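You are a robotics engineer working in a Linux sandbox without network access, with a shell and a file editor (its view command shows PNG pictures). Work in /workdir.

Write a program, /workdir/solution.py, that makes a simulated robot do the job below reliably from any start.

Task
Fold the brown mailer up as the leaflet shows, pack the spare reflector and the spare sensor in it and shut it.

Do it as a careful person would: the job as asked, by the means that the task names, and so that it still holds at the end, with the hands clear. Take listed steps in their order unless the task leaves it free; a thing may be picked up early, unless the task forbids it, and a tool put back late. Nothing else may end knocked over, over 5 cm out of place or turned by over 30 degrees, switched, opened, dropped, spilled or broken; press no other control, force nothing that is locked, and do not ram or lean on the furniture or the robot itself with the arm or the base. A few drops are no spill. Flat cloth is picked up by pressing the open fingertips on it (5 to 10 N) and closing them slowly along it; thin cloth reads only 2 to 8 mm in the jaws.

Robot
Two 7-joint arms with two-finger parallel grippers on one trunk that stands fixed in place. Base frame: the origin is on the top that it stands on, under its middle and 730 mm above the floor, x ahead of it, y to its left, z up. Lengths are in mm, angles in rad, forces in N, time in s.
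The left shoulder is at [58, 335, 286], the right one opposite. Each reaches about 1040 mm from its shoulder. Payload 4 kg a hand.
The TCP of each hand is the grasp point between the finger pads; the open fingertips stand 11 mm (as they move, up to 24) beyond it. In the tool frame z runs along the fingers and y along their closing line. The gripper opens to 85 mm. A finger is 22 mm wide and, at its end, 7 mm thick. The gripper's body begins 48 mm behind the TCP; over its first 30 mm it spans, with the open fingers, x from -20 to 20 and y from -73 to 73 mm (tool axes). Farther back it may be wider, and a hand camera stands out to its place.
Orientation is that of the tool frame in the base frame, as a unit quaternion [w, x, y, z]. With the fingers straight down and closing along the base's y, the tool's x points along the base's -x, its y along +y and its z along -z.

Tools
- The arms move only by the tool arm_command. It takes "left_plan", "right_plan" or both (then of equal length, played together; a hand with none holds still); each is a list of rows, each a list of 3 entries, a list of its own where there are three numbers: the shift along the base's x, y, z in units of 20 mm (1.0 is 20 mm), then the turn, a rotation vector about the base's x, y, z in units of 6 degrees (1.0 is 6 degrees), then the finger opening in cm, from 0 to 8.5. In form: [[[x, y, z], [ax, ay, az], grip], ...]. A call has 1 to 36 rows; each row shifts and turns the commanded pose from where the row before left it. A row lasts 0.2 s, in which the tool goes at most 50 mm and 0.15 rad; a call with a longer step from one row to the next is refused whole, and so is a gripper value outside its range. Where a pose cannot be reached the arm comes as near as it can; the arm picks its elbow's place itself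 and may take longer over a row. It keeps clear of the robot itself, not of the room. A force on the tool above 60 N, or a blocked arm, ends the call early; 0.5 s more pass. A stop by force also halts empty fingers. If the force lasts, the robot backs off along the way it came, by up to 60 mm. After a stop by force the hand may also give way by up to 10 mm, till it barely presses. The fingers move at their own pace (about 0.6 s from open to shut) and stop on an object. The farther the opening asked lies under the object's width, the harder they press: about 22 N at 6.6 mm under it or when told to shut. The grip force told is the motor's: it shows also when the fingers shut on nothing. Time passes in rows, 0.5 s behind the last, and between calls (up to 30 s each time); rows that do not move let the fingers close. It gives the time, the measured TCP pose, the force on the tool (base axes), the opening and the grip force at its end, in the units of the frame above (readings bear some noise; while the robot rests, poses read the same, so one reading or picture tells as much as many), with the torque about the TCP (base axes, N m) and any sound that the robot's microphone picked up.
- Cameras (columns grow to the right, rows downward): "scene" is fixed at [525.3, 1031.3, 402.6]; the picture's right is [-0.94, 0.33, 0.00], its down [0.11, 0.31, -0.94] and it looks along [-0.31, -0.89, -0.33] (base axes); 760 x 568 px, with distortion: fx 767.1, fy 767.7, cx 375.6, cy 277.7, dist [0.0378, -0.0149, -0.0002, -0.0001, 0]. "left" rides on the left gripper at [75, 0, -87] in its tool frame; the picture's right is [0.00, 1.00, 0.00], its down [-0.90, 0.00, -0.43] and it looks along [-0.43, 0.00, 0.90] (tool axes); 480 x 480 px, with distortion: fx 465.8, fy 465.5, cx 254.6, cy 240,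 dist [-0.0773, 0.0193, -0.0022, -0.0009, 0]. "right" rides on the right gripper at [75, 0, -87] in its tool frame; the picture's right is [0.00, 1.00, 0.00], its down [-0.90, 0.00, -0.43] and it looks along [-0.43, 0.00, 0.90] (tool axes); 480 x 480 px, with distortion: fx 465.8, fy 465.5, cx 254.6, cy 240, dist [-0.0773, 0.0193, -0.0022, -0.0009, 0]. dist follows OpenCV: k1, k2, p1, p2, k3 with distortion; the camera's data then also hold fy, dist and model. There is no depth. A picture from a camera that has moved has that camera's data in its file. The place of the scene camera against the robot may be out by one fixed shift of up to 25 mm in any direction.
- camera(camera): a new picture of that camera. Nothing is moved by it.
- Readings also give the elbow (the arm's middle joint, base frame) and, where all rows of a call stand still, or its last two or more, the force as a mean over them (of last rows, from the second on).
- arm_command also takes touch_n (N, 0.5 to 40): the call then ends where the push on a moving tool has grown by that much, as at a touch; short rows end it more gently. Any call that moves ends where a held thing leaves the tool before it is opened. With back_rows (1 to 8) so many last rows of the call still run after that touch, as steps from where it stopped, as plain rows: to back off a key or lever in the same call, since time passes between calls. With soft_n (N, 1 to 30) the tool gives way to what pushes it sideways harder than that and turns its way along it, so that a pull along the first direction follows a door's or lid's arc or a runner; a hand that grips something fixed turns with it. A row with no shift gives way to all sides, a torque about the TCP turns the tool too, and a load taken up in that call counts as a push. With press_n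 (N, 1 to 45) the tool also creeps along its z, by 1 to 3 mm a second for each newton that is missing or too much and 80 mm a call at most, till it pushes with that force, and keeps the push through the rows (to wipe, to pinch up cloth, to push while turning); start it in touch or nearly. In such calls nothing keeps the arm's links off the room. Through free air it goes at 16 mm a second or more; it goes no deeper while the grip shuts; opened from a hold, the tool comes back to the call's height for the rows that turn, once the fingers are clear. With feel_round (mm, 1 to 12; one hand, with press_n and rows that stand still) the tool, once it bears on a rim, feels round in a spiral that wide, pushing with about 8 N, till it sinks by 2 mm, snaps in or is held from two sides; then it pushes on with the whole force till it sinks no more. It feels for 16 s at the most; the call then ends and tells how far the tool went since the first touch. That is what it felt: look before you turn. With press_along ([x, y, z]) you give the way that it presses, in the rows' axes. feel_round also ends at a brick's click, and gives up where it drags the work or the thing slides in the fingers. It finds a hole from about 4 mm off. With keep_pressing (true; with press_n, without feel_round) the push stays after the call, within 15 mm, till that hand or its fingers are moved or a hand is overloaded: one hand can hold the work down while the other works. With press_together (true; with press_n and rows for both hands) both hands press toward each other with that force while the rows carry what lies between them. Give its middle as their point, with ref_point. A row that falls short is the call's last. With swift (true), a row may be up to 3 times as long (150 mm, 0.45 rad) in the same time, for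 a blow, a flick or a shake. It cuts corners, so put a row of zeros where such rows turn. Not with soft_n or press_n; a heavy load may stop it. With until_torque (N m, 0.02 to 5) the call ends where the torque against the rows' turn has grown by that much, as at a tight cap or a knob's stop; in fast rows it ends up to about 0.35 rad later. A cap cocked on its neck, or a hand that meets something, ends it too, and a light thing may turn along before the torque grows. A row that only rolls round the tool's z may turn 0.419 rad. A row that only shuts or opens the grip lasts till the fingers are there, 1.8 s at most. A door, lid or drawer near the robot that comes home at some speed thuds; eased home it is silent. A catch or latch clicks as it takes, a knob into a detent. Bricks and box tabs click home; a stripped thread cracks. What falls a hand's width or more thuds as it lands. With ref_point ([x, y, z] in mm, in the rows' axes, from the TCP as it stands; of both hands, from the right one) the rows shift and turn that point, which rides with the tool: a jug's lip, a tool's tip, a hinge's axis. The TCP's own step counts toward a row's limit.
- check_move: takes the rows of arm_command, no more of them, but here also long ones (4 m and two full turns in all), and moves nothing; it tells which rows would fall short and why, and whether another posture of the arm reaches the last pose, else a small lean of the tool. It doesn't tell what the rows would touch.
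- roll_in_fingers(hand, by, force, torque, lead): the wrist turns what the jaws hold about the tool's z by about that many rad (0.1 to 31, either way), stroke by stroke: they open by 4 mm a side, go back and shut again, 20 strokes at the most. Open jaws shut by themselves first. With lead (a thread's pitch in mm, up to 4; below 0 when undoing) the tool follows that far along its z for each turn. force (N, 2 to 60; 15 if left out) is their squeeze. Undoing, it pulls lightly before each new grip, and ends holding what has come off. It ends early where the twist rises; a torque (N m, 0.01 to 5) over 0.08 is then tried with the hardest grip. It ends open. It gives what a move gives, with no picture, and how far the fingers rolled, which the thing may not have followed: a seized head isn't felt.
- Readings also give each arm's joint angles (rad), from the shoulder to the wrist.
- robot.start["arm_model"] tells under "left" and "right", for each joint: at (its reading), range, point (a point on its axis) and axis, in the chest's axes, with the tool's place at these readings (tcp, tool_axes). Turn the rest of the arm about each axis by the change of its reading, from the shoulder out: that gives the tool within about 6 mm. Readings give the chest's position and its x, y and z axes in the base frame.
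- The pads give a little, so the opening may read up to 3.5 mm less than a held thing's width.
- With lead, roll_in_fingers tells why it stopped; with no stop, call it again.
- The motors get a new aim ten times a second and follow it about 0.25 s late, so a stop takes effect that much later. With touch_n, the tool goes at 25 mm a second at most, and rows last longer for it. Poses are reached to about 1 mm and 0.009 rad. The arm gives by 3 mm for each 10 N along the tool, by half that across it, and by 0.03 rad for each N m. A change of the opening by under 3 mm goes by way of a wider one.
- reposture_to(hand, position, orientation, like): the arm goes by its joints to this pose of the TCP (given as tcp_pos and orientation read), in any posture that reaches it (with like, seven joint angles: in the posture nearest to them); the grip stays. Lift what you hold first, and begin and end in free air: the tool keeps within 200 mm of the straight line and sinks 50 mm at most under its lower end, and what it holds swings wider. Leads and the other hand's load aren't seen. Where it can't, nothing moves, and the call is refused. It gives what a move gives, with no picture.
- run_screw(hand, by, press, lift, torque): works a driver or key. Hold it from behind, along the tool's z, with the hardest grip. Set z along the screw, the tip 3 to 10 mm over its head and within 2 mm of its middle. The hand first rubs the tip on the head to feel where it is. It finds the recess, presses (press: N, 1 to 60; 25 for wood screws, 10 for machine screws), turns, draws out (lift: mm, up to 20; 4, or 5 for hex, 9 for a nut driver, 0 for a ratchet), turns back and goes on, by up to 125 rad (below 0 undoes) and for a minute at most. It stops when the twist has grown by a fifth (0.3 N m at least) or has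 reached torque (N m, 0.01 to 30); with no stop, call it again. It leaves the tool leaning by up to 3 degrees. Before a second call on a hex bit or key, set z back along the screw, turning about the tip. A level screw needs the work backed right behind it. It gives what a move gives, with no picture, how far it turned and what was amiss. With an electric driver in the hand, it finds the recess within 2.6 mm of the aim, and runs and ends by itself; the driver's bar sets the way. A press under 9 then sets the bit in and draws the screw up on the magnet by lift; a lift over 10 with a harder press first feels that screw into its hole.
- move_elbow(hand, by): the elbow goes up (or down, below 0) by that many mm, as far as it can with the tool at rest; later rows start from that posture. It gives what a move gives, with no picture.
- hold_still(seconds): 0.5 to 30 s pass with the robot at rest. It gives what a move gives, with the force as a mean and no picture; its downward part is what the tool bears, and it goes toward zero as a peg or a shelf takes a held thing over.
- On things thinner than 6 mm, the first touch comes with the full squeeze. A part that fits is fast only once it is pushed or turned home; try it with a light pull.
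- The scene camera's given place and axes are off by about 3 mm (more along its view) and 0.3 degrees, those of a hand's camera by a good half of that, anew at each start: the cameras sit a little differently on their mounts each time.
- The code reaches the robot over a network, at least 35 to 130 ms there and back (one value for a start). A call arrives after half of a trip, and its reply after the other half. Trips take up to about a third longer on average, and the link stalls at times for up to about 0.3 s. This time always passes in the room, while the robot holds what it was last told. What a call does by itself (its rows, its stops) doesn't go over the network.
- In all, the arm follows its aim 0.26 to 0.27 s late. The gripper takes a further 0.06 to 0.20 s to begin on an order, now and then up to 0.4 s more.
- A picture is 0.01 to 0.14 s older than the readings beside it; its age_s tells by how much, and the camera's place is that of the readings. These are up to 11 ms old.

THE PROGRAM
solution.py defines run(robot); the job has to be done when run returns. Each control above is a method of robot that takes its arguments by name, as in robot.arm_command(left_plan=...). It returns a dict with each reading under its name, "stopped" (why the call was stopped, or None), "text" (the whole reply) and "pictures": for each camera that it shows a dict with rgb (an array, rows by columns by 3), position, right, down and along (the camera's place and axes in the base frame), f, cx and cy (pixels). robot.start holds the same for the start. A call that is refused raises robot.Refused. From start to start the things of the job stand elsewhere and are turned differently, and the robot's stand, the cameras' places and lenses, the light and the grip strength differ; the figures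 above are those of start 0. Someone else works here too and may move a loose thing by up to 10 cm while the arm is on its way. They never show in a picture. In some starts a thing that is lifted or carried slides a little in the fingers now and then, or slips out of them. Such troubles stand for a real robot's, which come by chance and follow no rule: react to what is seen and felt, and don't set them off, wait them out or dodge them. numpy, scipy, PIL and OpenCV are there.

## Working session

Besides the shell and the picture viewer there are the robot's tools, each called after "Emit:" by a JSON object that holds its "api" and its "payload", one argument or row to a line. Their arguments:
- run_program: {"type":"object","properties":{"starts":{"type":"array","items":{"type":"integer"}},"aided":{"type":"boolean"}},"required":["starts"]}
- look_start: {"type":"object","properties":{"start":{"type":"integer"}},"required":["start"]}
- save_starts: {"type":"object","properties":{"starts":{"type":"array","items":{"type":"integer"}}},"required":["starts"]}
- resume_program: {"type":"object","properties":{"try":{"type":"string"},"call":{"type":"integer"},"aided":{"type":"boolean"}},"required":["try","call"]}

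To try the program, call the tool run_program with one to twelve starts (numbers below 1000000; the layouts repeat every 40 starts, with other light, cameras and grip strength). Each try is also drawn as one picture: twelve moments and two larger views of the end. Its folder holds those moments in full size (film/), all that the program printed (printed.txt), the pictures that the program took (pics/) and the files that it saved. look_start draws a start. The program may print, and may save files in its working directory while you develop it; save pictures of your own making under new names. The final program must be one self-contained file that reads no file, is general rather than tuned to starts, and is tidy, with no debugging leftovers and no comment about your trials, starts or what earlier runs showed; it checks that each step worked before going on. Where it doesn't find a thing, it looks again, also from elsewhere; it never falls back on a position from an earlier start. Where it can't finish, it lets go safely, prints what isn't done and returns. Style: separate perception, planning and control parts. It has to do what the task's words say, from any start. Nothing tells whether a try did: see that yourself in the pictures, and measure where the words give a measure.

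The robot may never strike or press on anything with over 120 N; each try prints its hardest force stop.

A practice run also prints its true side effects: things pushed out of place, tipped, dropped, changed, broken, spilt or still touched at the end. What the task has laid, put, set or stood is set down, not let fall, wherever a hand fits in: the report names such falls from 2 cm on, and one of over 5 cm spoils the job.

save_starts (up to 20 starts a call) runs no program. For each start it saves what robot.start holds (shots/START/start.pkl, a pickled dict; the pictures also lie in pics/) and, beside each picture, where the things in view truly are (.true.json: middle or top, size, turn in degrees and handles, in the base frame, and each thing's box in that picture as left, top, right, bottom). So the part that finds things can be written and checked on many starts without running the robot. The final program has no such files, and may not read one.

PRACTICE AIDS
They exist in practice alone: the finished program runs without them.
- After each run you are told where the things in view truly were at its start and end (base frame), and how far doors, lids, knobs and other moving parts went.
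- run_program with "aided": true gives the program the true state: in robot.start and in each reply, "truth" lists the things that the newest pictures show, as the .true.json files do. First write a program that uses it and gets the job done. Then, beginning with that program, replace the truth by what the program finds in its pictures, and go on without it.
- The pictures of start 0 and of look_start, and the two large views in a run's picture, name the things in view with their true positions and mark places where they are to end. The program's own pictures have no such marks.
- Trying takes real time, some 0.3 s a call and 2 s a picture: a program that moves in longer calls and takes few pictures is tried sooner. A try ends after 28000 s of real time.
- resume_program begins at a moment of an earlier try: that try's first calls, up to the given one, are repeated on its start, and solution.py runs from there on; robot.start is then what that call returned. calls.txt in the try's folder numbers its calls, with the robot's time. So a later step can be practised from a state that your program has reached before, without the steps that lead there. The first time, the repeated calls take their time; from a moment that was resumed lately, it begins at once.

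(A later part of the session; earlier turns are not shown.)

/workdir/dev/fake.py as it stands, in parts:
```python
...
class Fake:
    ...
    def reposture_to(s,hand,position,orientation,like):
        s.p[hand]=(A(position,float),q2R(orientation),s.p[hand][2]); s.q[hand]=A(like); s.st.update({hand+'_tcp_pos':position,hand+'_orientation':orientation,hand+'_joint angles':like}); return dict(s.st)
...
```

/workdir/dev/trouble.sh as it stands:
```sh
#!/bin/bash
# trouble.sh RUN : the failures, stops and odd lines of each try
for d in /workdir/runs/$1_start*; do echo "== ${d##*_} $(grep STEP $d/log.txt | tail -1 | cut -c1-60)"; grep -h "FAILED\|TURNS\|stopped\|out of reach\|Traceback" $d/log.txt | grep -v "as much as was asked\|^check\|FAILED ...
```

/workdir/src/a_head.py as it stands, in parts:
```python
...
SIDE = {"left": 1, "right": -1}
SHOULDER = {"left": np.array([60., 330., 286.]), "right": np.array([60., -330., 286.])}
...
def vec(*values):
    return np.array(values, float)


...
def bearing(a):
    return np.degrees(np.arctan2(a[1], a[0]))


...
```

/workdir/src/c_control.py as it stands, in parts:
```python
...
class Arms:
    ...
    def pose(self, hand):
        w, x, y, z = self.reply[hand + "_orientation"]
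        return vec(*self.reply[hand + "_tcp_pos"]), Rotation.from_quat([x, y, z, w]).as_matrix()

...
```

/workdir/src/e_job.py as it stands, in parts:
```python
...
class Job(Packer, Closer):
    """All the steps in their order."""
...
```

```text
truly, at the start (base frame, mm): brown mailer middle [130.0, -121.0, 2.0], turned -91.0 degrees; spare reflector middle [82.0, -558.0, 9.0], turned 98.0 degrees; brown mailer inside top [134.0, -121.0, 3.0], turned -91.0 degrees; spare sensor middle [257.0, 226.0, 11.0], turned 43.0 degrees; brown mailer left lid wing middle [327.0, -3.0, 2.0], turned to 0.0 degrees (shut 90.0, open 0.0); brown mailer tuck flap middle [417.0, -125.0, 2.0], turned to -0.0 degrees (shut 90.0, open 0.0); brown mailer lid middle [324.0, -123.0, 2.0], turned to -0.0 degrees (shut 90.0, open 0.0); leaflet middle [473.0, 209.0, 133.0], turned -82.0 degrees; brown mailer left back ear middle [228.0, 13.0, 2.0], turned to 0.0 degrees (shut 90.0, open 0.0); brown mailer back wall middle [228.0, -122.0, 2.0], turned to -0.0 degrees (shut 90.0, open 0.0); brown mailer left outer wall middle [131.0, 19.0, 2.0], turned to 0.0 degrees (shut 90.0, open 0.0); brown mailer right lid wing middle [324.0, -244.0, 2.0], turned to 0.0 degrees (shut 90.0, open 0.0); brown mailer left wall top middle [132.0, 54.0, 2.0], turned to 0.0 degrees (shut 90.0, open 0.0); brown mailer left inner wall middle [132.0, 88.0, 2.0], turned to 0.0 degrees (shut 90.0, open 0.0); brown mailer right back ear middle [224.0, -257.0, 2.0], turned to 0.0 degrees (shut 90.0, open 0.0); rusty roller middle [165.0, -934.0, 28.0], turned -90.0 degrees
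truly, at the end (base frame, mm): brown mailer middle [187.0, -186.0, 2.0], turned 90.0 degrees; brown mailer right wall top middle [188.0, -81.0, 65.0], turned to 88.2 degrees (shut 90.0, open 0.0); brown mailer left wall top middle [187.0, -291.0, 64.0], turned to 91.2 degrees (shut 90.0, open 0.0); brown mailer right front ear middle [227.0, -81.0, 34.0], turned to 89.5 degrees (shut 90.0, open 0.0); brown mailer left front ear middle [226.0, -292.0, 34.0], turned to 89.5 degrees (shut 90.0, open 0.0); brown mailer right outer wall middle [188.0, -78.0, 33.0], turned to 89.5 degrees (shut 90.0, open 0.0); brown mailer left outer wall middle [187.0, -295.0, 33.0], turned to 89.5 degrees (shut 90.0, open 0.0); brown mailer right lid wing middle [183.0, -89.0, 38.0], turned to 89.0 degrees (shut 90.0, open 0.0); brown mailer right inner wall middle [188.0, -85.0, 34.0], turned to 91.1 degrees (shut 90.0, open 0.0); brown mailer left lid wing middle [181.0, -284.0, 38.0], turned to 89.0 degrees (shut 90.0, open 0.0); brown mailer left inner wall middle [187.0, -288.0, 33.0], turned to 88.1 degrees (shut 90.0, open 0.0); brown mailer lid middle [181.0, -186.0, 62.0], turned to 96.3 degrees (shut 90.0, open 0.0); brown mailer front wall middle [257.0, -187.0, 33.0], turned to 85.0 degrees (shut 90.0, open 0.0); brown mailer tuck flap middle [248.0, -187.0, 32.0], turned to 82.6 degrees (shut 90.0, open 0.0); brown mailer back wall middle [119.0, -186.0, 33.0], turned to 85.7 degrees (shut 90.0, open 0.0); leaflet middle [473.0, 209.0, 133.0], turned -82.0 degrees
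truly, parts that move: brown mailer left lid wing turns from 90 (shut) to 0 (open) degrees: 0 at the start, -0.3 to 96.2 on the way, 89 at the end; brown mailer tuck flap turns from 90 (shut) to 0 (open) degrees: -0 at the start, -0 to 110.6 on the way, 82.6 at the end; brown mailer lid turns from 90 (shut) to 0 (open) degrees: -0 at the start, -24.5 to 96.3 on the way, 96.3 at the end; brown mailer left back ear turns from 90 (shut) to 0 (open) degrees: 0 at the start, 0 to 172 on the way, 89.5 at the end; brown mailer back wall turns from 90 (shut) to 0 (open) degrees: -0 at the start, -0.5 to 85.8 on the way, 85.7 at the end; brown mailer left outer wall turns from 90 (shut) to 0 (open) degrees: 0 at the start, -0.1 to 90.4 on the way, 89.5 at the end; brown mailer right lid wing turns from 90 (shut) to 0 (open) degrees: 0 at the start, 0 to 95.1 on the way, 89 at the end; brown mailer left wall top turns from 90 (shut) to 0 (open) degrees: 0 at the start, -0.1 to 93.6 on the way, 91.2 at the end
Done: the mailer is folded, packed and shut.

start 130: the program ran to its end; ended at 697 s after 287 calls; force stops 0; side effects: none; picture: runs/088_start130/film.png
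truly, at the start (base frame, mm): brown mailer middle [227.0, -67.0, 2.0], turned 85.0 degrees; spare reflector middle [82.0, 166.0, 9.0], turned 148.0 degrees; brown mailer inside top [223.0, -67.0, 3.0], turned 85.0 degrees; spare sensor middle [171.0, -426.0, 11.0], turned 168.0 degrees; brown mailer right front ear middle [335.0, 58.0, 2.0], turned to -0.0 degrees (shut 90.0, open 0.0); brown mailer front wall middle [324.0, -76.0, 2.0], turned to 0.0 degrees (shut 90.0, open 0.0); brown mailer right outer wall middle [239.0, 72.0, 2.0], turned to 0.0 degrees (shut 90.0, open 0.0); brown mailer right wall top middle [243.0, 107.0, 2.0], turned to 0.0 degrees (shut 90.0, open 0.0); dustpan middle [370.0, -900.0, 399.0], turned -90.0 degrees; brown mailer right inner wall middle [246.0, 141.0, 2.0], turned to 0.0 degrees (shut 90.0, open 0.0); brown mailer left front ear middle [311.0, -210.0, 2.0], turned to -0.0 degrees (shut 90.0, open 0.0); brown mailer right back ear middle [143.0, 76.0, 2.0], turned to 0.0 degrees (shut 90.0, open 0.0); brown mailer back wall middle [129.0, -59.0, 2.0], turned to -0.0 degrees (shut 90.0, open 0.0); brown mailer left outer wall middle [214.0, -207.0, 2.0], turned to 0.0 degrees (shut 90.0, open 0.0); brown mailer left wall top middle [211.0, -242.0, 2.0], turned to 0.0 degrees (shut 90.0, open 0.0); brown mailer left inner wall middle [208.0, -276.0, 2.0], turned to 0.0 degrees (shut 90.0, open 0.0)
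truly, at the end (base frame, mm): brown mailer middle [287.0, 3.0, 2.0], turned 90.0 degrees; brown mailer right wall top middle [287.0, 109.0, 64.0], turned to 91.5 degrees (shut 90.0, open 0.0); brown mailer left wall top middle [286.0, -102.0, 64.0], turned to 91.6 degrees (shut 90.0, open 0.0); brown mailer right front ear middle [327.0, 108.0, 34.0], turned to 89.5 degrees (shut 90.0, open 0.0); brown mailer left front ear middle [326.0, -102.0, 34.0], turned to 89.5 degrees (shut 90.0, open 0.0); brown mailer right outer wall middle [287.0, 112.0, 33.0], turned to 89.5 degrees (shut 90.0, open 0.0); brown mailer right lid wing middle [281.0, 101.0, 38.0], turned to 89.0 degrees (shut 90.0, open 0.0); brown mailer right inner wall middle [287.0, 105.0, 33.0], turned to 87.8 degrees (shut 90.0, open 0.0); brown mailer left outer wall middle [286.0, -105.0, 33.0], turned to 89.5 degrees (shut 90.0, open 0.0); brown mailer left lid wing middle [281.0, -94.0, 38.0], turned to 89.0 degrees (shut 90.0, open 0.0); brown mailer left inner wall middle [286.0, -98.0, 33.0], turned to 87.8 degrees (shut 90.0, open 0.0); brown mailer lid middle [280.0, 4.0, 62.0], turned to 96.7 degrees (shut 90.0, open 0.0); brown mailer front wall middle [356.0, 3.0, 33.0], turned to 85.1 degrees (shut 90.0, open 0.0); brown mailer tuck flap middle [348.0, 3.0, 32.0], turned to 82.2 degrees (shut 90.0, open 0.0); brown mailer back wall middle [218.0, 4.0, 33.0], turned to 85.4 degrees (shut 90.0, open 0.0)
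truly, parts that move: brown mailer right front ear turns from 90 (shut) to 0 (open) degrees: -0 at the start, -78.8 to 167.5 on the way, 89.5 at the end; brown mailer front wall turns from 90 (shut) to 0 (open) degrees: 0 at the start, 0 to 161.6 on the way, 85.1 at the end; brown mailer right outer wall turns from 90 (shut) to 0 (open) degrees: 0 at the start, -0.1 to 90.4 on the way, 89.5 at the end; brown mailer right wall top turns from 90 (shut) to 0 (open) degrees: 0 at the start, 0 to 94.8 on the way, 91.5 at the end; brown mailer right inner wall turns from 90 (shut) to 0 (open) degrees: 0 at the start, 0 to 110 on the way, 87.8 at the end; brown mailer left front ear turns from 90 (shut) to 0 (open) degrees: -0 at the start, -78.8 to 164.9 on the way, 89.5 at the end; brown mailer right back ear turns from 90 (shut) to 0 (open) degrees: 0 at the start, 0 to 172 on the way, 89.5 at the end; brown mailer back wall turns from 90 (shut) to 0 (open) degrees: -0 at the start, -0 to 87.2 on the way, 85.4 at the end
survey: a hand did not get to its place (out of reach)
Done: the mailer is folded, packed and shut.

start 164: the program ran to its end; ended at 761 s after 310 calls; force stops 0; side effects: none; picture: runs/088_start164/film.png
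truly, at the start (base frame, mm): brown mailer middle [202.0, 122.0, 2.0], turned 54.0 degrees; spare reflector middle [192.0, 409.0, 9.0], turned 178.0 degrees; brown mailer inside top [199.0, 125.0, 3.0], turned 54.0 degrees; spare sensor middle [98.0, -193.0, 11.0], turned -145.0 degrees; brown mailer front wall middle [281.0, 65.0, 2.0], turned to 0.0 degrees (shut 90.0, open 0.0); brown mailer right front ear middle [360.0, 175.0, 2.0], turned to -0.0 degrees (shut 90.0, open 0.0); brown mailer right outer wall middle [285.0, 236.0, 2.0], turned to 0.0 degrees (shut 90.0, open 0.0); brown mailer right wall top middle [305.0, 264.0, 2.0], turned to 0.0 degrees (shut 90.0, open 0.0); brown mailer left front ear middle [201.0, -44.0, 2.0], turned to -0.0 degrees (shut 90.0, open 0.0); brown mailer right inner wall middle [325.0, 292.0, 2.0], turned to 0.0 degrees (shut 90.0, open 0.0); brown mailer left outer wall middle [120.0, 9.0, 2.0], turned to 0.0 degrees (shut 90.0, open 0.0); brown mailer back wall middle [123.0, 180.0, 2.0], turned to -0.0 degrees (shut 90.0, open 0.0); brown mailer right back ear middle [203.0, 288.0, 2.0], turned to 0.0 degrees (shut 90.0, open 0.0); brown mailer left wall top middle [100.0, -19.0, 2.0], turned to 0.0 degrees (shut 90.0, open 0.0)
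truly, at the end (base frame, mm): brown mailer middle [279.0, -1.0, 2.0], turned 89.0 degrees; brown mailer right wall top middle [280.0, 104.0, 64.0], turned to 91.9 degrees (shut 90.0, open 0.0); brown mailer left wall top middle [277.0, -106.0, 65.0], turned to 90.4 degrees (shut 90.0, open 0.0); brown mailer right front ear middle [319.0, 103.0, 34.0], turned to 89.5 degrees (shut 90.0, open 0.0); brown mailer left front ear middle [316.0, -107.0, 34.0], turned to 89.5 degrees (shut 90.0, open 0.0); brown mailer right outer wall middle [280.0, 107.0, 33.0], turned to 89.5 degrees (shut 90.0, open 0.0); brown mailer right lid wing middle [275.0, 96.0, 38.0], turned to 89.0 degrees (shut 90.0, open 0.0); brown mailer right inner wall middle [280.0, 100.0, 33.0], turned to 87.4 degrees (shut 90.0, open 0.0); brown mailer left outer wall middle [277.0, -110.0, 33.0], turned to 89.5 degrees (shut 90.0, open 0.0); brown mailer left lid wing middle [272.0, -98.0, 38.0], turned to 89.0 degrees (shut 90.0, open 0.0); brown mailer left inner wall middle [277.0, -102.0, 33.0], turned to 88.9 degrees (shut 90.0, open 0.0); brown mailer lid middle [273.0, -1.0, 62.0], turned to 95.8 degrees (shut 90.0, open 0.0); brown mailer front wall middle [347.0, -2.0, 33.0], turned to 86.2 degrees (shut 90.0, open 0.0); brown mailer tuck flap middle [340.0, -2.0, 32.0], turned to 83.2 degrees (shut 90.0, open 0.0); brown mailer back wall middle [210.0, 0.0, 33.0], turned to 86.2 degrees (shut 90.0, open 0.0)
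truly, parts that move: brown mailer front wall turns from 90 (shut) to 0 (open) degrees: 0 at the start, 0 to 161.9 on the way, 86.2 at the end; brown mailer right front ear turns from 90 (shut) to 0 (open) degrees: -0 at the start, -78.8 to 169.7 on the way, 89.5 at the end; brown mailer right outer wall turns from 90 (shut) to 0 (open) degrees: 0 at the start, -0.1 to 90.4 on the way, 89.5 at the end; brown mailer right wall top turns from 90 (shut) to 0 (open) degrees: 0 at the start, 0 to 96.4 on the way, 91.9 at the end; brown mailer left front ear turns from 90 (shut) to 0 (open) degrees: -0 at the start, -78.8 to 165.8 on the way, 89.5 at the end; brown mailer right inner wall turns from 90 (shut) to 0 (open) degrees: 0 at the start, 0 to 110.4 on the way, 87.4 at the end; brown mailer left outer wall turns from 90 (shut) to 0 (open) degrees: 0 at the start, -0.1 to 90.4 on the way, 89.5 at the end; brown mailer back wall turns from 90 (shut) to 0 (open) degrees: -0 at the start, -0.2 to 86.4 on the way, 86.2 at the end
pack: the fingers touched something above the reflector
pack: the sensor slipped out of the fingers
Done: the mailer is folded, packed and shut.

start 157: the program ran to its end; ended at 652 s after 261 calls; force stops 0; side effects: none; picture: runs/088_start157/film.png
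truly, at the start (base frame, mm): brown mailer middle [225.0, -83.0, 2.0], turned 67.0 degrees; spare reflector middle [260.0, 292.0, 9.0], turned 49.0 degrees; brown mailer inside top [222.0, -81.0, 3.0], turned 67.0 degrees; spare sensor middle [186.0, -427.0, 11.0], turned 166.0 degrees; brown mailer right front ear middle [367.0, 3.0, 2.0], turned to -0.0 degrees (shut 90.0, open 0.0); brown mailer right inner wall middle [308.0, 109.0, 2.0], turned to 0.0 degrees (shut 90.0, open 0.0); brown mailer right wall top middle [294.0, 78.0, 2.0], turned to 0.0 degrees (shut 90.0, open 0.0); brown mailer right outer wall middle [280.0, 46.0, 2.0], turned to 0.0 degrees (shut 90.0, open 0.0); brown mailer front wall middle [315.0, -121.0, 2.0], turned to 0.0 degrees (shut 90.0, open 0.0); brown mailer right back ear middle [189.0, 79.0, 2.0], turned to 0.0 degrees (shut 90.0, open 0.0); lid middle [280.0, -860.0, 22.0], turned -90.0 degrees; leaflet middle [-130.0, -453.0, 133.0], turned 99.0 degrees; brown mailer back wall middle [135.0, -44.0, 2.0], turned to -0.0 degrees (shut 90.0, open 0.0); brown mailer left front ear middle [261.0, -245.0, 2.0], turned to -0.0 degrees (shut 90.0, open 0.0); dustpan middle [420.0, -950.0, 399.0], turned -90.0 degrees; brown mailer right lid wing middle [92.0, 105.0, 2.0], turned to 0.0 degrees (shut 90.0, open 0.0)
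truly, at the end (base frame, mm): brown mailer middle [277.0, -3.0, 2.0], turned 89.0 degrees; brown mailer right wall top middle [279.0, 103.0, 65.0], turned to 90.7 degrees (shut 90.0, open 0.0); brown mailer left wall top middle [275.0, -108.0, 65.0], turned to 90.6 degrees (shut 90.0, open 0.0); brown mailer right front ear middle [318.0, 102.0, 34.0], turned to 89.5 degrees (shut 90.0, open 0.0); brown mailer left front ear middle [314.0, -108.0, 34.0], turned to 89.5 degrees (shut 90.0, open 0.0); brown mailer right outer wall middle [279.0, 106.0, 33.0], turned to 89.5 degrees (shut 90.0, open 0.0); brown mailer right lid wing middle [275.0, 95.0, 39.0], turned to 89.0 degrees (shut 90.0, open 0.0); brown mailer right inner wall middle [279.0, 99.0, 33.0], turned to 88.7 degrees (shut 90.0, open 0.0); brown mailer left outer wall middle [275.0, -111.0, 33.0], turned to 89.5 degrees (shut 90.0, open 0.0); brown mailer left lid wing middle [272.0, -100.0, 39.0], turned to 89.0 degrees (shut 90.0, open 0.0); brown mailer left inner wall middle [275.0, -104.0, 33.0], turned to 88.7 degrees (shut 90.0, open 0.0); brown mailer lid middle [273.0, -3.0, 62.0], turned to 94.7 degrees (shut 90.0, open 0.0); brown mailer front wall middle [346.0, -4.0, 33.0], turned to 85.8 degrees (shut 90.0, open 0.0); brown mailer tuck flap middle [339.0, -4.0, 32.0], turned to 84.4 degrees (shut 90.0, open 0.0); brown mailer back wall middle [209.0, -1.0, 33.0], turned to 87.3 degrees (shut 90.0, open 0.0)
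truly, parts that move: brown mailer right front ear turns from 90 (shut) to 0 (open) degrees: -0 at the start, -78.8 to 170.7 on the way, 89.5 at the end; brown mailer right inner wall turns from 90 (shut) to 0 (open) degrees: 0 at the start, 0 to 108.9 on the way, 88.7 at the end; brown mailer right wall top turns from 90 (shut) to 0 (open) degrees: 0 at the start, 0 to 94.9 on the way, 90.7 at the end; brown mailer right outer wall turns from 90 (shut) to 0 (open) degrees: 0 at the start, -0.1 to 90.4 on the way, 89.5 at the end; brown mailer front wall turns from 90 (shut) to 0 (open) degrees: 0 at the start, 0 to 161.6 on the way, 85.8 at the end; brown mailer right back ear turns from 90 (shut) to 0 (open) degrees: 0 at the start, 0 to 172 on the way, 89.6 at the end; brown mailer back wall turns from 90 (shut) to 0 (open) degrees: -0 at the start, -0 to 87.3 on the way, 87.3 at the end; brown mailer left front ear turns from 90 (shut) to 0 (open) degrees: -0 at the start, -78.8 to 166.2 on the way, 89.5 at the end
Done: the mailer is folded, packed and shut.
```

```bash
cd /workdir && rm -rf keep/src_088 && cp -r src keep/src_088 && ls keep runs | tail -40 && diff -q solution.py runs/088_start148/solution.py; dev/trouble.sh 088 200 | grep -v TURNS
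```

```text
082_start145
083_start130
083_start143
083_start145
083_start152
083_start154
083_start156
083_start158
083_start159
083_start161
083_start164
083_start20
083_start90
084_start130
085_start130
086_start130
086_start142
086_start143
086_start152
086_start154
086_start156
086_start163
086_start164
086_start169
086_start17
086_start26
086_start90
087_start17
088_start130
088_start148
088_start149
088_start150
088_start151
088_start153
088_start155
088_start157
088_start159
088_start163
088_start164
088_start169
== start130 STEP 12 shutting the lid call=249 clock=627
#7 views_from:1372 l 301,241,400 g85 r 55,-388,472 e-245,-148,72 g85 sw164 |  right hand out of reach, approached as far as the arm can: row 18 (row 18: joint 5, 6 at its end (1 is at the shoulder); s
#8 go_home:1220 r 55,-387,471 e-17,-198,0 g85 sw164 |  right hand out of reach, approached as far as the arm can: row 1 (row 1: joint 5, 6 at its end (1 is at the shoulder); short by 36.0 mm and 0.0 r
#13 views_from:1372 l 301,241,400 g85 r 55,-385,470 e-245,-145,70 g85 sw170 |  right hand out of reach, approached as far as the arm can: row 1 (row 1: joint 5, 6 at its end (1 is at the shoulder); sh
#14 go_home:1220 r 55,-383,469 e-17,-190,-2 g85 sw168 |  right hand out of reach, approached as far as the arm can: row 1 (row 1: joint 5, 6 at its end (1 is at the shoulder); short by 36.0 mm and 0.0
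== start148 STEP 12 shutting the lid call=217 clock=568
== start149 STEP 12 shutting the lid call=246 clock=632
== start150 STEP 12 shutting the lid call=250 clock=639
FAILED clear_away the fingers missed the reflector
== start151 STEP 12 shutting the lid call=232 clock=593
== start153 STEP 12 shutting the lid call=221 clock=574
== start155 STEP 12 shutting the lid call=234 clock=596
== start157 STEP 12 shutting the lid call=228 clock=580
== start159 STEP 12 shutting the lid call=235 clock=609
FAILED pack the fingers missed the reflector
== start163 STEP 12 shutting the lid call=266 clock=725
== start164 STEP 12 shutting the lid call=277 clock=689
FAILED pack the fingers touched something above the reflector
FAILED pack the sensor slipped out of the fingers
== start169 STEP 12 shutting the lid call=264 clock=704
#46 turn_blank:1609 l 327,-214,250 e-75,-157,0 g86 sw140 r 445,-375,251 e-9,-22,1 g85 sw-83 |  left hand out of reach, approached as far as the arm can: row 15 (row 15: the arm would meet the other ar
```

```bash
cd /workdir && for s in 150 159 164; do echo "=== $s"; grep -B9 "^FAILED" runs/088_start$s/log.txt | cut -c1-210; done; echo; head -12 runs/088_start130/log.txt | cut -c1-200
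```

```text
=== 150
#25 approach:1464 l 282,293,94 g77 sw-78 | 
ITEM#26 approach:1471 reflector [266.6 303.9] 140 [0.9, 0.66] err [ 0.6 -1.1] 0 z9.0 t0
#27 transfer:1488 l 275,297,61 g77 sw-86 | 
#28 transfer:1489 l 269,302,26 g77 sw-74 | 
#29 transfer:1490 l 269,301,26 g43 sw-74 | 
#30 let_go:1334 l 276,296,86 g77 sw-82 | 
#31 hands_off:1350 l 275,296,201 g77 | 
#32 views_from:1372 l 346,255,330 g85 | 
ITEM#33 find:1414 reflector [187.4 306.8] 138 [0.79] err [ 2.4 -1.2] 0 z9.0 t0
FAILED clear_away the fingers missed the reflector
=== 159
#185 approach:1464 l 219,390,89 g77 sw-131 | 
ITEM#186 approach:1471 reflector [195.3 360.6] 55 [0.89, 0.79] err [-2.7 -1.4] 1 z9.0 t0
#187 transfer:1488 l 208,379,59 g77 sw-137 | 
#188 transfer:1489 l 199,366,27 g77 sw-128 | 
#189 transfer:1490 l 199,366,27 g43 sw-128 | 
#190 let_go:1334 l 210,381,81 g77 sw-130 | 
#191 hands_off:1350 l 211,382,199 g77 sw-65 | 
#192 views_from:1372 l 311,310,330 g85 EL12,385,701 sw52 | 
ITEM#193 find:1414 reflector [230.3 273.2] 55 [0.86] err [2.3 0.2] 0 z9.0 t0
FAILED pack the fingers missed the reflector
=== 164
check left every row is in reach
grasp reflector left 0 22 0 0 0 [274.1  30.3 113.3]
#203 approach:1464 l 224,404,92 g78 sw-101 | 
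ITEM#204 approach:1471 reflector [190.8 407.4] -2 [0.93, 0.82] err [-1.2 -1.6] 0 z9.0 t0
#205 transfer:1488 l 209,408,58 g78 sw-104 | 
#206 transfer:1489 l 198,408,33 e2,0,6 g78 sw-97 | stopped in row 8 (left hand): the force on the tool changed by as much as was asked; the commanded pose now lies on the row's line, as far along as the tool go
#207 hands_off:1350 l 200,408,199 g78 | 
#208 views_from:1372 l 309,357,330 g85 EL2,383,700 sw59 | 
ITEM#209 find:1414 reflector [213.6 340.4] 2 [0.9] err [1.6 1.4] 0 z9.0 t0
FAILED pack the fingers touched something above the reflector
--
#229 approach:1464 r 280,-318,95 g67 sw-62 | 
ITEM#230 approach:1471 sensor [ 264.6 -321. ] 1 [0.77, 0.76] err [ 0.1 -1.1] 0 z11.0 t0
#231 transfer:1488 r 274,-321,62 g67 sw-67 | 
#232 transfer:1489 r 267,-322,27 g67 sw-55 | 
#233 transfer:1490 r 267,-322,28 g42 sw-55 | 
#234 transfer:1496 r 280,-41,115 e8,-2,1 g33 sw-62 | stopped in row 16 (right hand): the held thing left the tool; the commanded pose is now the measured one heard: thud
#235 hands_off:1350 r 281,-41,201 g33 sw-55 | 
#236 views_from:1372 r 359,10,331 g85 sw-50 | 
ITEM#237 find:1414 sensor [ 283.1 -163. ] 0 [0.69] err [-0.4 -0. ] 0 z11.0 t0
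FAILED pack the sensor slipped out of the fingers

STEP 0 finding the mailer and the spare parts call=0 clock=0
#1 draw_in:1243 r -30,-588,475 g85 sw197 | x=227 y=-67 yaw=85 
#2 go_home:1220 r -30,-588,475 g85 sw197 | 
ELBOW left sw19
ELBOW right sw84
ELBOW left sw19
ELBOW right sw44
#7 views_from:1372 l 301,241,400 g85 r 55,-388,472 e-245,-148,72 g85 sw164 |  right hand out of reach, approached as far as the arm can: row 18 (row 18: joint 5, 6 at its end (1 is at the shoulder); s
#8 go_home:1220 r 55,-387,471 e-17,-198,0 g85 sw164 |  right hand out of reach, approached as far as the arm can: row 1 (row 1: joint 5, 6 at its end (1 is at the shoulder); short by 36.0 mm and 0.0 r
ELBOW left sw13
ELBOW right sw164
ELBOW left sw13
```

```bash
cd /workdir && cat > dev/x_rep.py <<'EOF'
def run(robot):
    job=Job(robot); a=job.arms; hand='right'
    print(a.reply['right_joint angles'], a.pose(hand)[0], a.pose('left')[0])
    for pos in ((360,-250,330),(300,-330,450),(360,-400,450),(200,-500,475),(360,-250,480)):
        pos=vec(*pos)
        inward = -SIDE[hand] * np.radians(bearing(pos - SHOULDER[hand]))
        try:
            r=robot.reposture_to(hand=hand, position=pos.tolist(), orientation=[0, 1, 0, 0], like=[float(a.HOME[0] + inward), *a.HOME[1:]])
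            print(pos,'ok',r['right_joint angles'],r['stopped']); break
        except robot.Refused as e: print(pos,'refused',e)
EOF
python3 mk.py exp=x_rep; cat mk.py
```

```text
"""mk.py [final] [cheat] [stop=N] [resume=RUN:STEP]"""
import sys,re,pickle
A=sys.argv[1:]; final='final' in A
parts=['a_head','a_model']+([] if final else ['dbg'])+['b_see','b_items','c_plan','c_control','e_job']
s=''.join(open(f'/workdir/src/{p}.py').read() for p in parts)
if final: s=''.join(l for l in s.splitlines(True) if '#DBG' not in l)
if 'cheat' in A: s=s.replace('CHEAT=False','CHEAT=True')
for a in A:
    if a.startswith('stop='): s=s.replace('STOP=None','STOP='+a[5:])
    if a.startswith('resume='):
        r,i=a[7:].split(':'); b=open(f'/workdir/runs/{r}/step{i}.pkl','rb').read(); print('try',r,'call',pickle.loads(b)['call'])
        s=s.replace('RESUME=None','RESUME='+repr(b))
for a in A:
    if a.startswith('exp='): s+='\n'+open('/workdir/dev/'+a[4:]+'.py').read()
open('/workdir/solution.py','w').write(s)
```

Emit:
{"api": "resume_program", "payload": {
  "try": "088_start130",
  "call": 2,
  "aided": true
}}

```text
start 130: the program ran to its end; ended at 34 s after 2 calls; force stops 0; side effects: none; picture: runs/089_start130/film.png
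truly, at the start (base frame, mm): brown mailer middle [227.0, -67.0, 2.0], turned 85.0 degrees; spare reflector middle [82.0, 166.0, 9.0], turned 148.0 degrees; brown mailer inside top [223.0, -67.0, 3.0], turned 85.0 degrees; spare sensor middle [171.0, -426.0, 11.0], turned 168.0 degrees; brown mailer right front ear middle [335.0, 58.0, 2.0], turned to -0.0 degrees (shut 90.0, open 0.0); brown mailer front wall middle [324.0, -76.0, 2.0], turned to 0.0 degrees (shut 90.0, open 0.0); brown mailer right outer wall middle [239.0, 72.0, 2.0], turned to 0.0 degrees (shut 90.0, open 0.0); brown mailer right wall top middle [243.0, 107.0, 2.0], turned to 0.0 degrees (shut 90.0, open 0.0); dustpan middle [370.0, -900.0, 399.0], turned -90.0 degrees; brown mailer right inner wall middle [246.0, 141.0, 2.0], turned to 0.0 degrees (shut 90.0, open 0.0); brown mailer left front ear middle [311.0, -210.0, 2.0], turned to -0.0 degrees (shut 90.0, open 0.0); brown mailer right back ear middle [143.0, 76.0, 2.0], turned to 0.0 degrees (shut 90.0, open 0.0); brown mailer back wall middle [129.0, -59.0, 2.0], turned to -0.0 degrees (shut 90.0, open 0.0); brown mailer left outer wall middle [214.0, -207.0, 2.0], turned to 0.0 degrees (shut 90.0, open 0.0); brown mailer left wall top middle [211.0, -242.0, 2.0], turned to 0.0 degrees (shut 90.0, open 0.0); brown mailer left inner wall middle [208.0, -276.0, 2.0], turned to 0.0 degrees (shut 90.0, open 0.0)
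truly, at the end (base frame, mm): brown mailer middle [227.0, -67.0, 2.0], turned 85.0 degrees; spare reflector middle [82.0, 166.0, 9.0], turned 148.0 degrees; brown mailer inside top [223.0, -67.0, 3.0], turned 85.0 degrees; spare sensor middle [171.0, -426.0, 11.0], turned 168.0 degrees; brown mailer right front ear middle [335.0, 58.0, 2.0], turned to -0.0 degrees (shut 90.0, open 0.0); brown mailer front wall middle [324.0, -76.0, 2.0], turned to 0.0 degrees (shut 90.0, open 0.0); brown mailer right outer wall middle [239.0, 72.0, 2.0], turned to 0.0 degrees (shut 90.0, open 0.0); brown mailer right wall top middle [243.0, 107.0, 2.0], turned to 0.0 degrees (shut 90.0, open 0.0); brown mailer right inner wall middle [246.0, 141.0, 2.0], turned to 0.0 degrees (shut 90.0, open 0.0); brown mailer left front ear middle [311.0, -210.0, 2.0], turned to -0.0 degrees (shut 90.0, open 0.0); brown mailer right back ear middle [143.0, 76.0, 2.0], turned to 0.0 degrees (shut 90.0, open 0.0); brown mailer back wall middle [129.0, -59.0, 2.0], turned to -0.0 degrees (shut 90.0, open 0.0); brown mailer left outer wall middle [214.0, -207.0, 2.0], turned to 0.0 degrees (shut 90.0, open 0.0); brown mailer left wall top middle [211.0, -242.0, 2.0], turned to 0.0 degrees (shut 90.0, open 0.0); brown mailer left inner wall middle [208.0, -276.0, 2.0], turned to 0.0 degrees (shut 90.0, open 0.0); brown mailer left back ear middle [118.0, -193.0, 2.0], turned to 0.0 degrees (shut 90.0, open 0.0)
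truly, parts that move: brown mailer right front ear turns from 90 (shut) to 0 (open) degrees: -0 at the start, -0 to -0 on the way, -0 at the end; brown mailer front wall turns from 90 (shut) to 0 (open) degrees: 0 at the start, 0 to 0 on the way, 0 at the end; brown mailer right outer wall turns from 90 (shut) to 0 (open) degrees: 0 at the start, 0 to 0 on the way, 0 at the end; brown mailer right wall top turns from 90 (shut) to 0 (open) degrees: 0 at the start, 0 to 0 on the way, 0 at the end; brown mailer right inner wall turns from 90 (shut) to 0 (open) degrees: 0 at the start, 0 to 0 on the way, 0 at the end; brown mailer left front ear turns from 90 (shut) to 0 (open) degrees: -0 at the start, -0 to -0 on the way, -0 at the end; brown mailer right back ear turns from 90 (shut) to 0 (open) degrees: 0 at the start, 0 to 0 on the way, 0 at the end; brown mailer back wall turns from 90 (shut) to 0 (open) degrees: -0 at the start, -0 to -0 on the way, -0 at the end
[-0.045, -0.529, 0.976, 1.414, -2.663, -1.998, 1.164] [ -30.8 -588.1  475.3] [375.9 -12.1 269.3]
[ 360. -250.  330.] refused it found no way there; nothing moved
[ 300. -330.  450.] ok [0.859, -0.244, 0.611, 1.566, 0.141, 1.77, -0.239] None
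```

```bash
cd /workdir && cat src/b_see.py src/b_items.py
```

```text
# ------------------------------------------------------------------------------------------
# Perception
# ------------------------------------------------------------------------------------------

CARD_TINT = vec(1.0, 0.82, 0.595)
CAMERA_PLACE = vec(75, 0, -87)
CAMERA_AXES = tool_frame(vec(-0.43, 0, 0.9), Y)
MOUNT_ERROR = vec(1.7, 1.7, 2.5, 0.18, 0.18, 0.18)
COARSE = 2
LOWEST_FOLD = {"front ear": -60, "lid": -21, "tuck": -15}


class View:
    """A hand camera's picture. mount corrects the camera's place and axes, gain its colour cast."""

    def __init__(self, camera, picture, opening, mount=np.zeros(6), gain=np.ones(3)):
        self.camera, self.picture = camera, picture
        self.given = vec(*picture["position"]), np.column_stack([picture[k] for k in ("right", "down", "along")])
        self.set_mount(mount)
        fingers = [(part - CAMERA_PLACE) @ CAMERA_AXES @ self.axes.T + self.position for part in finger_parts(opening)]
        self.clear = cv2.dilate(self.fill(fingers), np.ones((9, 9))) == 0
        self.set_gain(gain)

    def set_mount(self, mount):
        position, axes = self.given
        self.position, self.axes = position + axes @ mount[:3], axes @ turn(mount[3:])

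    def set_gain(self, gain):
        self.rgb = (np.asarray(self.picture["rgb"]) * gain).astype(np.float32)
        red, green, blue = np.moveaxis(np.log(cv2.GaussianBlur(self.rgb, (0, 0), 0.8) + 4), 2, 0)
        self.warmth, self.greenness = red - blue, green - (red + blue) / 2
        lit = self.clear & (self.rgb.max(2) > 30)
        self.card = lit & (self.warmth > 0.3) & (self.warmth < 0.85) & (abs(self.greenness - 0.07) < 0.13)
        self.blue = lit & (self.warmth < -0.03) & (abs(self.greenness) < 0.1)
        self.tan = np.where(self.clear, self.rgb[..., 0] - self.rgb[..., 2], np.nan)
        known = cv2.morphologyEx((self.card | self.blue).astype(np.uint8), cv2.MORPH_CLOSE, np.ones((7, 7)))
        contrast = np.tanh(cv2.morphologyEx(red, cv2.MORPH_GRADIENT, np.ones((3, 3))) / 0.2) - 0.45
        self.area_evidence, self.line_evidence = (
            cv2.resize(image, None, fx=1 / COARSE, fy=1 / COARSE, interpolation=cv2.INTER_AREA)
            for image in (1.1 * self.card - 0.9 * self.blue - 0.1 * self.clear, contrast * known))

    def project(self, points):
        """Pixels of points; far outside the picture for those that the camera does not face."""
        local = (points - self.position) @ self.axes
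        depth = np.maximum(local[..., 2], 1)
        x, y = local[..., 0] / depth, local[..., 1] / depth
        k1, k2, p1, p2, k3 = self.picture.get("dist", np.zeros(5))
        r2 = np.minimum(x * x + y * y, 1)
        radial = 1 + r2 * (k1 + r2 * (k2 + r2 * k3))
        near = r2 < 1
        column = x * radial + near * (2 * p1 * x * y + p2 * (r2 + 2 * x * x))
        row = y * radial + near * (2 * p2 * x * y + p1 * (r2 + 2 * y * y))
        focus = self.picture["f"], self.picture.get("fy", self.picture["f"])
        return np.stack([column, row], -1) * focus + (self.picture["cx"], self.picture["cy"])

    def sample(self, image, pixels, outside=0.0):
        pixels = np.clip(pixels, -1e4, 1e4).astype(np.float32)
        return cv2.remap(image.astype(np.float32), pixels[..., 0], pixels[..., 1], cv2.INTER_LINEAR,
                         borderValue=(outside,) * 4)

    def on_plane(self, image, grid, height, outside=0.0):
        """The image as it lies on the level plane at that height."""
        return self.sample(image, self.project(grid.points + height * UP), outside)

    def fill(self, bodies, shrink=1):
        """The mask of these convex bodies, each given by its corners."""
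        mask = np.zeros(np.array(np.shape(self.picture["rgb"])[:2]) // shrink, np.uint8)
        for corners in bodies:
            pixels = (np.clip(self.project(corners), -2e4, 2e4) + 0.5) / shrink - 0.5
            cv2.fillPoly(mask, [cv2.convexHull(np.round(pixels * 8).astype(np.int32))], 1, shift=3)
        return mask

    def rays(self, rows, columns):
        x, y = (columns - self.picture["cx"]) / self.picture["f"], (rows - self.picture["cy"]) / self.picture["f"]
        return np.column_stack([x, y, np.ones(len(x))]) @ self.axes.T


class Grid:
    """Square cells on the bench's plane; rows go along y and columns along x."""

    def __init__(self, centre, half, cell):
        self.cell = cell
        self.corner = vec(*centre[:2]) - half
        xs, ys = (self.corner[k] + cell * np.arange(int(2 * half[k] / cell) + 1) for k in (0, 1))
        self.points = np.stack([*np.meshgrid(xs, ys), np.zeros((len(ys), len(xs)))], -1)

    def cells(self, points):
        return (np.asarray(points)[..., :2] - self.corner) / self.cell

    def fill(self, polygons):
        mask = np.zeros(self.points.shape[:2], np.uint8)
        for polygon in polygons:
            cv2.fillPoly(mask, [np.round(self.cells(polygon) * 8).astype(np.int32)], 1, shift=3)
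        return mask


BENCH = Grid((250, 0), vec(500, 900), 5)


def search_blank(views):
    """The flat blank's rough place from anywhere on the bench, and the share of it that shows as card."""
    card = sum(view.on_plane(view.card, BENCH, CARD) for view in views)
    blue = sum(view.on_plane(view.blue, BENCH, CARD) for view in views)
    evidence = ((card - blue) / np.maximum(card + blue, 1) - 0.2 * (card + blue < 0.5)).astype(np.float32)
    window, best = Grid((0, 0), vec(350, 350), BENCH.cell), (-1, None)
    for yaw in range(-180, 180, 3):
        shape = window.fill(Mailer({"x": 0, "y": 0, "yaw": yaw}).outlines().values()).astype(np.float32)
        score = cv2.filter2D(evidence, -1, shape / shape.sum(), borderType=cv2.BORDER_CONSTANT)
        row, column = np.unravel_index(score.argmax(), score.shape)
        if score[row, column] > best[0]:
            x, y, _ = BENCH.points[row, column]
            best = score[row, column], Mailer({"x": x, "y": y, "yaw": yaw})
    return best[1], best[0]


def blank_edges():
    """Points along the panels' edges: the panel's number, the point and the outward direction."""
    edges = []
    for number, (*_, outline) in enumerate(PANELS.values()):
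        for a, b in zip(outline, np.roll(outline, -1, 0)):
            for point in np.linspace(a, b, int(np.linalg.norm(b - a) // 7) + 2)[1:-1]:
                u, v, _ = abs(point)
                tab_or_notch = (u > 238 and 20 < v < 50) or (u < 14 and v > 120)
                if number and not tab_or_notch:
                    outward = np.cross(unit(b - a), UP)
                    edges.append((number, point + 0.3 * outward, outward))
    return tuple(map(np.array, zip(*edges)))


EDGE_PANEL, EDGE_POINT, EDGE_OUTWARD = blank_edges()


def place_points(mailer, panels, points):
    rotations, shifts = map(np.array, zip(*mailer.placements().values()))
    return np.einsum("nij,nj->ni", rotations[panels], points) + shifts[panels]


def render(view, mailer):
    """A coarse picture of the mailer, in which each flat stretch of card has its own number."""
    labels, nearest = np.zeros(view.area_evidence.shape, np.uint8), np.full(view.area_evidence.shape, np.inf)
    numbers = {}
    for name, corners in mailer.slabs().items():
        parent = PANELS[name][0]
        numbers[name] = numbers[parent] if parent and abs(mailer[name]) < 50 else len(numbers) + 1
        rows, columns = np.nonzero(view.fill([corners], COARSE))
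        normal, depths = corners[len(corners) // 2] - corners[0], (corners - view.position) @ view.axes[:, 2]
        slant = view.rays(COARSE * (rows + 0.5), COARSE * (columns + 0.5)) @ normal
        depth = (corners.mean(0) - view.position) @ normal / np.where(slant == 0, 1e-9, slant)
        depth = np.clip(depth, depths.min(), depths.max())
        ahead = depth < nearest[rows, columns]
        labels[rows[ahead], columns[ahead]], nearest[rows[ahead], columns[ahead]] = numbers[name], depth[ahead]
    return labels


def match_edges(view, mailer, reach):
    """Where the picture shows the mailer's silhouette, within reach mm of where it is expected."""
    middle = place_points(mailer, EDGE_PANEL, EDGE_POINT)
    normal = place_points(mailer, EDGE_PANEL, EDGE_POINT + UP) - middle
    sight = view.position - middle
    distance = np.linalg.norm(sight, axis=1)
    facing = (sight * normal).sum(1) / distance
    local = EDGE_POINT + np.sign(facing)[:, None] * UP * CARD / 2
    pixels = view.project(place_points(mailer, EDGE_PANEL, local))
    along = view.project(place_points(mailer, EDGE_PANEL, local + np.cross(UP, EDGE_OUTWARD))) - pixels
    outward = view.project(place_points(mailer, EDGE_PANEL, local + EDGE_OUTWARD)) - pixels
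    across = along[:, ::-1] * (1, -1) / (np.linalg.norm(along, axis=1, keepdims=True) + 1e-9)
    across *= np.sign((across * outward).sum(1, keepdims=True))
    scale = view.picture["f"] / distance
    longest = np.ceil(min(2 * reach, 18)) + 5
    steps = np.arange(-longest, longest + 0.1, 0.5)
    lines = pixels[:, None] + steps[:, None] * across[:, None]
    tan = view.sample(view.tan, lines, np.nan)
    card = view.sample(view.card, lines)
    drop = np.zeros_like(tan)
    drop[:, 6:-2] = (tan[:, 4:-4] - tan[:, 8:]) / np.maximum(tan[:, :-8], 15) * (card[:, :-8] > 0.9)
    drop = np.nan_to_num(drop)
    offset = abs(steps) / np.maximum(reach * scale, 2.5)[:, None]
    peak = np.clip((drop * (offset < 1) * (1 - 0.4 * offset ** 2)).argmax(1), 1, len(steps) - 2)
    before, top, after = (drop[np.arange(len(peak)), peak + k] for k in (-1, 0, 1))
    found = steps[peak] + 0.25 * (before - after) / np.minimum(before - 2 * top + after, -1e-6)
    beyond = pixels[:, None] + (scale[:, None] * (3, 6))[..., None] * across[:, None]
    good = (top > 0.25) & (top >= before) & (top >= after) & (abs(facing) > 0.1)
    good &= view.sample(view.fill(mailer.slabs().values()), beyond).max(1) < 0.5
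    return EDGE_PANEL[good], local[good], (pixels + found[:, None] * across)[good], across[good] / scale[good, None]


def refine_mailer(views, mailer, spread, reaches=(8, 5, 3, 2), mounts=None):
    """Fits the values named in spread to the edges seen; with mounts, also the cameras' mounts."""
    names, cameras = list(spread), list(mounts or ())
    prior = np.concatenate([[mailer[name] for name in names]] + [np.zeros(6) for _ in cameras])
    sigma = np.concatenate([list(spread.values())] + [MOUNT_ERROR for _ in cameras])
    values = np.concatenate([prior[:len(names)]] + [mounts[camera] for camera in cameras])

    def apply(values):
        for camera, mount in zip(cameras, values[len(names):].reshape(-1, 6)):
            mounts[camera] = mount
            for view in views:
                if view.camera == camera:
                    view.set_mount(mount)
        return mailer.changed(dict(zip(names, values)))

    def errors(values, matches):
        fitted = apply(values)
        return np.concatenate([((view.project(place_points(fitted, panels, local)) - target) * across).sum(1)
                               for view, (panels, local, target, across) in zip(views, matches)])

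    for reach in reaches:
        matches = [match_edges(view, apply(values), reach) for view in views]
        error = errors(values, matches)
        slopes = np.column_stack([(errors(values + 0.01 * step, matches) - error) / 0.01
                                  for step in np.eye(len(values))])
        change = np.zeros(len(values))
        for width in reach * vec(1, 0.6, 0.4, 0.3, 0.3):
            weight = 0.3 / (1 + ((error + slopes @ change) / width) ** 2) ** 2
            certainty = slopes.T @ (slopes * weight[:, None]) + np.diag(sigma ** -2.0)
            change = np.linalg.solve(certainty, (prior - values) / sigma ** 2 - slopes.T @ (weight * error))
        values = values + change
    return apply(values)


def agreement(views, mailer, lines):
    """How well the mailer's silhouette, and if asked the lines between its panels, fit the views."""
    score = 0.0
    for view in views:
        pixel = COARSE * np.linalg.norm(view.position - mailer.origin) / view.picture["f"]
        labels = render(view, mailer) if lines else view.fill(mailer.slabs().values(), COARSE)
        score += view.area_evidence[labels > 0].sum() * pixel ** 2 / 60
        if lines:
            score += view.line_evidence[cv2.morphologyEx(labels, cv2.MORPH_GRADIENT, np.ones((3, 3))) > 0].sum() * pixel / 8
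    return score


def mismatch(views, mailer):
    """The share of the mailer's silhouette that shows bare bench, or that card beside it would add."""
    wrong = total = 0
    for view in views:
        shape = view.fill(mailer.slabs().values())
        core, rim, near = (cv2.erode(shape, np.ones((5, 5))), cv2.dilate(shape, np.ones((5, 5))),
                           cv2.dilate(shape, np.ones((41, 41))))
        core &= 1 - view.fill([mailer.inside()])
        wrong += view.blue[core > 0].sum() + view.card[near > rim].sum()
        total += view.card[shape > 0].sum()
    return (wrong + 1) / (total + 1)


def track_mailer(views, mailer, doubts=(), shift=0):
    """The mailer as the views show it. The folds named in doubts may be far from what was expected;
    shift is how far it may have slid beyond a few mm."""
    def scan(name, candidates, lines):
        scores = [agreement(views, mailer.changed({name: value}), lines) - abs(value - expected[name]) / 30
                  for value in candidates]
        return mailer.changed({name: candidates[np.argmax(scores)]})

    expected = mailer
    for reach in (shift, shift / 2, shift / 4, shift / 8) if shift else ():
        for name, size in (("x", 1), ("y", 1), ("yaw", 0.4)):
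            mailer = scan(name, mailer[name] + size * np.linspace(-reach, reach, 21), False)
    for lines in (False, True):
        for name in doubts:
            lowest = LOWEST_FOLD.get(name if isinstance(name, str) else name[0], 0)
            mailer = scan(name, np.append(np.arange(lowest, 100, 3), expected[name]), lines)
        spread = {name: 3 for name in list(PANELS)[1:] if mailer[name] > 3 or name in doubts}
        mailer = refine_mailer(views, mailer, {"x": 6, "y": 6, "yaw": 2, **spread}, (4, 3, 2) if lines else (10, 6, 4))
    return mailer


def card_gain(views, mailer):
    """The channel gains that give the card in these views its known tint."""
    pixels = np.concatenate([view.rgb[(view.fill(mailer.outlines().values()) > 0) & view.card] for view in views])
    pixels = pixels[pixels[:, 0] <= max(245, np.percentile(pixels[:, 0], 10))] if len(pixels) else pixels
    if len(pixels) < 2000:
        return np.ones(3)
    gain = CARD_TINT / np.median(pixels, 0)
    return gain / gain.mean()


def bench_map(views, mailer):
    """The cells that show as the mailer's bench with nothing standing on it."""
    blank = BENCH.fill(mailer.outlines().values())
    seen = (sum(view.on_plane(view.blue, BENCH, 0) for view in views) > 0.5) | (blank > 0)
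    seen = cv2.morphologyEx(seen.astype(np.uint8), cv2.MORPH_CLOSE, np.ones((3, 3)))
    _, parts = cv2.connectedComponents(cv2.morphologyEx(seen, cv2.MORPH_OPEN, np.ones((5, 5))))
    return parts == np.bincount(parts[blank > 0]).argmax()


def far_edge(bench):
    """The points (x, y) at which the free bench ends ahead of the robot, from right to left."""
    lengths = binary_fill_holes(bench)[:, BENCH.points[0, :, 0] >= 280].cumprod(1).sum(1)
    return np.column_stack([280 + BENCH.cell * (lengths - 0.5), BENCH.points[:, 0, 1]])[lengths > 0]


def item_colour(view, name):
    """The pixels that have this item's colour."""
    if name == "reflector":
        return (view.warmth > 0.2) & (view.greenness < -0.12)
    bench = np.median(view.warmth[view.blue]) if view.blue.any() else -0.2
    return (view.warmth < bench - 0.25) & (view.rgb[..., 2] > 30) & (view.greenness < 0.12)


def fit_outline(view, item, reach, yaws):
    """The item's pose, within reach mm and at one of yaws, whose top has the sharpest four edges in the view."""
    half, best = int(reach + item.length / 2) + 3, (-1, None)
    a, b = np.meshgrid(np.arange(-half, half + 1), np.arange(-half, half + 1))
    span = np.arange(half - reach, half + reach + 1)
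    for yaw in yaws:
        along, across = heading(yaw), heading(yaw + 90)
        points = item.centre + item.height * UP + a[..., None] * along + b[..., None] * across
        patch = np.log(view.sample(view.rgb, view.project(points)) + 20)
        ends = cv2.blur(cv2.Sobel(patch, -1, 1, 0, scale=0.25), (1, item.width - 8))
        sides = cv2.blur(cv2.Sobel(patch, -1, 0, 1, scale=0.25), (item.length - 8, 1))
        ends, sides = (np.tanh(np.linalg.norm(edges, axis=2) / 0.5) for edges in (ends, sides))
        score = np.prod([ends[np.ix_(span, span + k * (item.length // 2))]
                         * sides[np.ix_(span + k * (item.width // 2), span)] for k in (1, -1)], 0) ** 0.25
        row, column = np.unravel_index(score.argmax(), score.shape)
        if score[row, column] > best[0]:
            centre = item.centre + (column - reach) * along + (row - reach) * across
            best = score[row, column], Item(item.name, centre, yaw)
    return best


def judge_item(view, item):
    """The share of the item that has its colour, and of the ground round it that is bench or card."""
    body, inner, outer = (view.fill([np.vstack([item.outline(margin, z) for z in (0, item.height)])]) > 0
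                          for margin in (-3, 5, 20))
    colour, ring = item_colour(view, item.name), outer & ~inner
    ground = (view.blue | view.card) & ~colour
    return colour[body].sum() / max(body.sum(), 1), ground[ring].sum() / max(ring.sum(), 1)


def search_item(views, name, bench):
    """The item, if one of the views shows it on the bench or in the mailer, and how surely."""
    near_bench = cv2.dilate(bench.astype(np.uint8), np.ones((17, 17))) > 0
    best = None, 0.27
    for view in views:
        colour = near_bench & (view.on_plane(item_colour(view, name), BENCH, Item.SIZES[name][2]) > 0.3)
        colour = cv2.morphologyEx(colour.astype(np.uint8), cv2.MORPH_CLOSE, np.ones((3, 3)))
        _, _, stats, middles = cv2.connectedComponentsWithStats(colour)
        for area, middle in zip(stats[1:, cv2.CC_STAT_AREA] * BENCH.cell ** 2, middles[1:]):
            guess = Item(name, BENCH.corner + BENCH.cell * middle, 0)
            if not 500 < area < 9000 or judge_item(view, guess)[1] < 0.35:
                continue
            _, item = fit_outline(view, guess, 26, range(0, 180, 5))
            sharpness, item = fit_outline(view, item, 3, item.yaw + np.arange(-4, 5))
            coloured, clear = judge_item(view, item)
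            score = sharpness * min(1, 0.3 + 2 * coloured) * clear * unit(view.position - item.centre)[2] ** 0.5
            DBG_FIT.append((name, views.index(view), item.centre[:2], item.yaw, *np.round([sharpness, coloured, clear, score], 2)))  #DBG
            if score > best[1]:
                best = item, score
    return best


class Eyes:
    """The hand cameras, with what the blank has taught of their mounts and colour casts."""

    def __init__(self, arms):
        self.arms = arms
        self.mounts = {hand: np.zeros(6) for hand in HANDS}
        self.gains = {hand: np.ones(3) for hand in HANDS}

    def view(self, hand):
        return View(hand, self.arms.picture(hand), self.arms.opening(hand), self.mounts[hand], self.gains[hand])

    def calibrate(self, views, mailer):
        """Learns from views of the flat blank from several sides, and returns the blank's exact place."""
        for hand in HANDS:
            own = [view for view in views if view.camera == hand]
            self.gains[hand] = self.gains[hand] * card_gain(own, mailer)
            for view in own:
                view.set_gain(self.gains[hand])
        spread = {"x": 10, "y": 10, "yaw": 3}
        mailer = refine_mailer(views, mailer, spread, (15, 8, 5))
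        return refine_mailer(views, mailer, spread, (6, 4, 3, 2), self.mounts)
```

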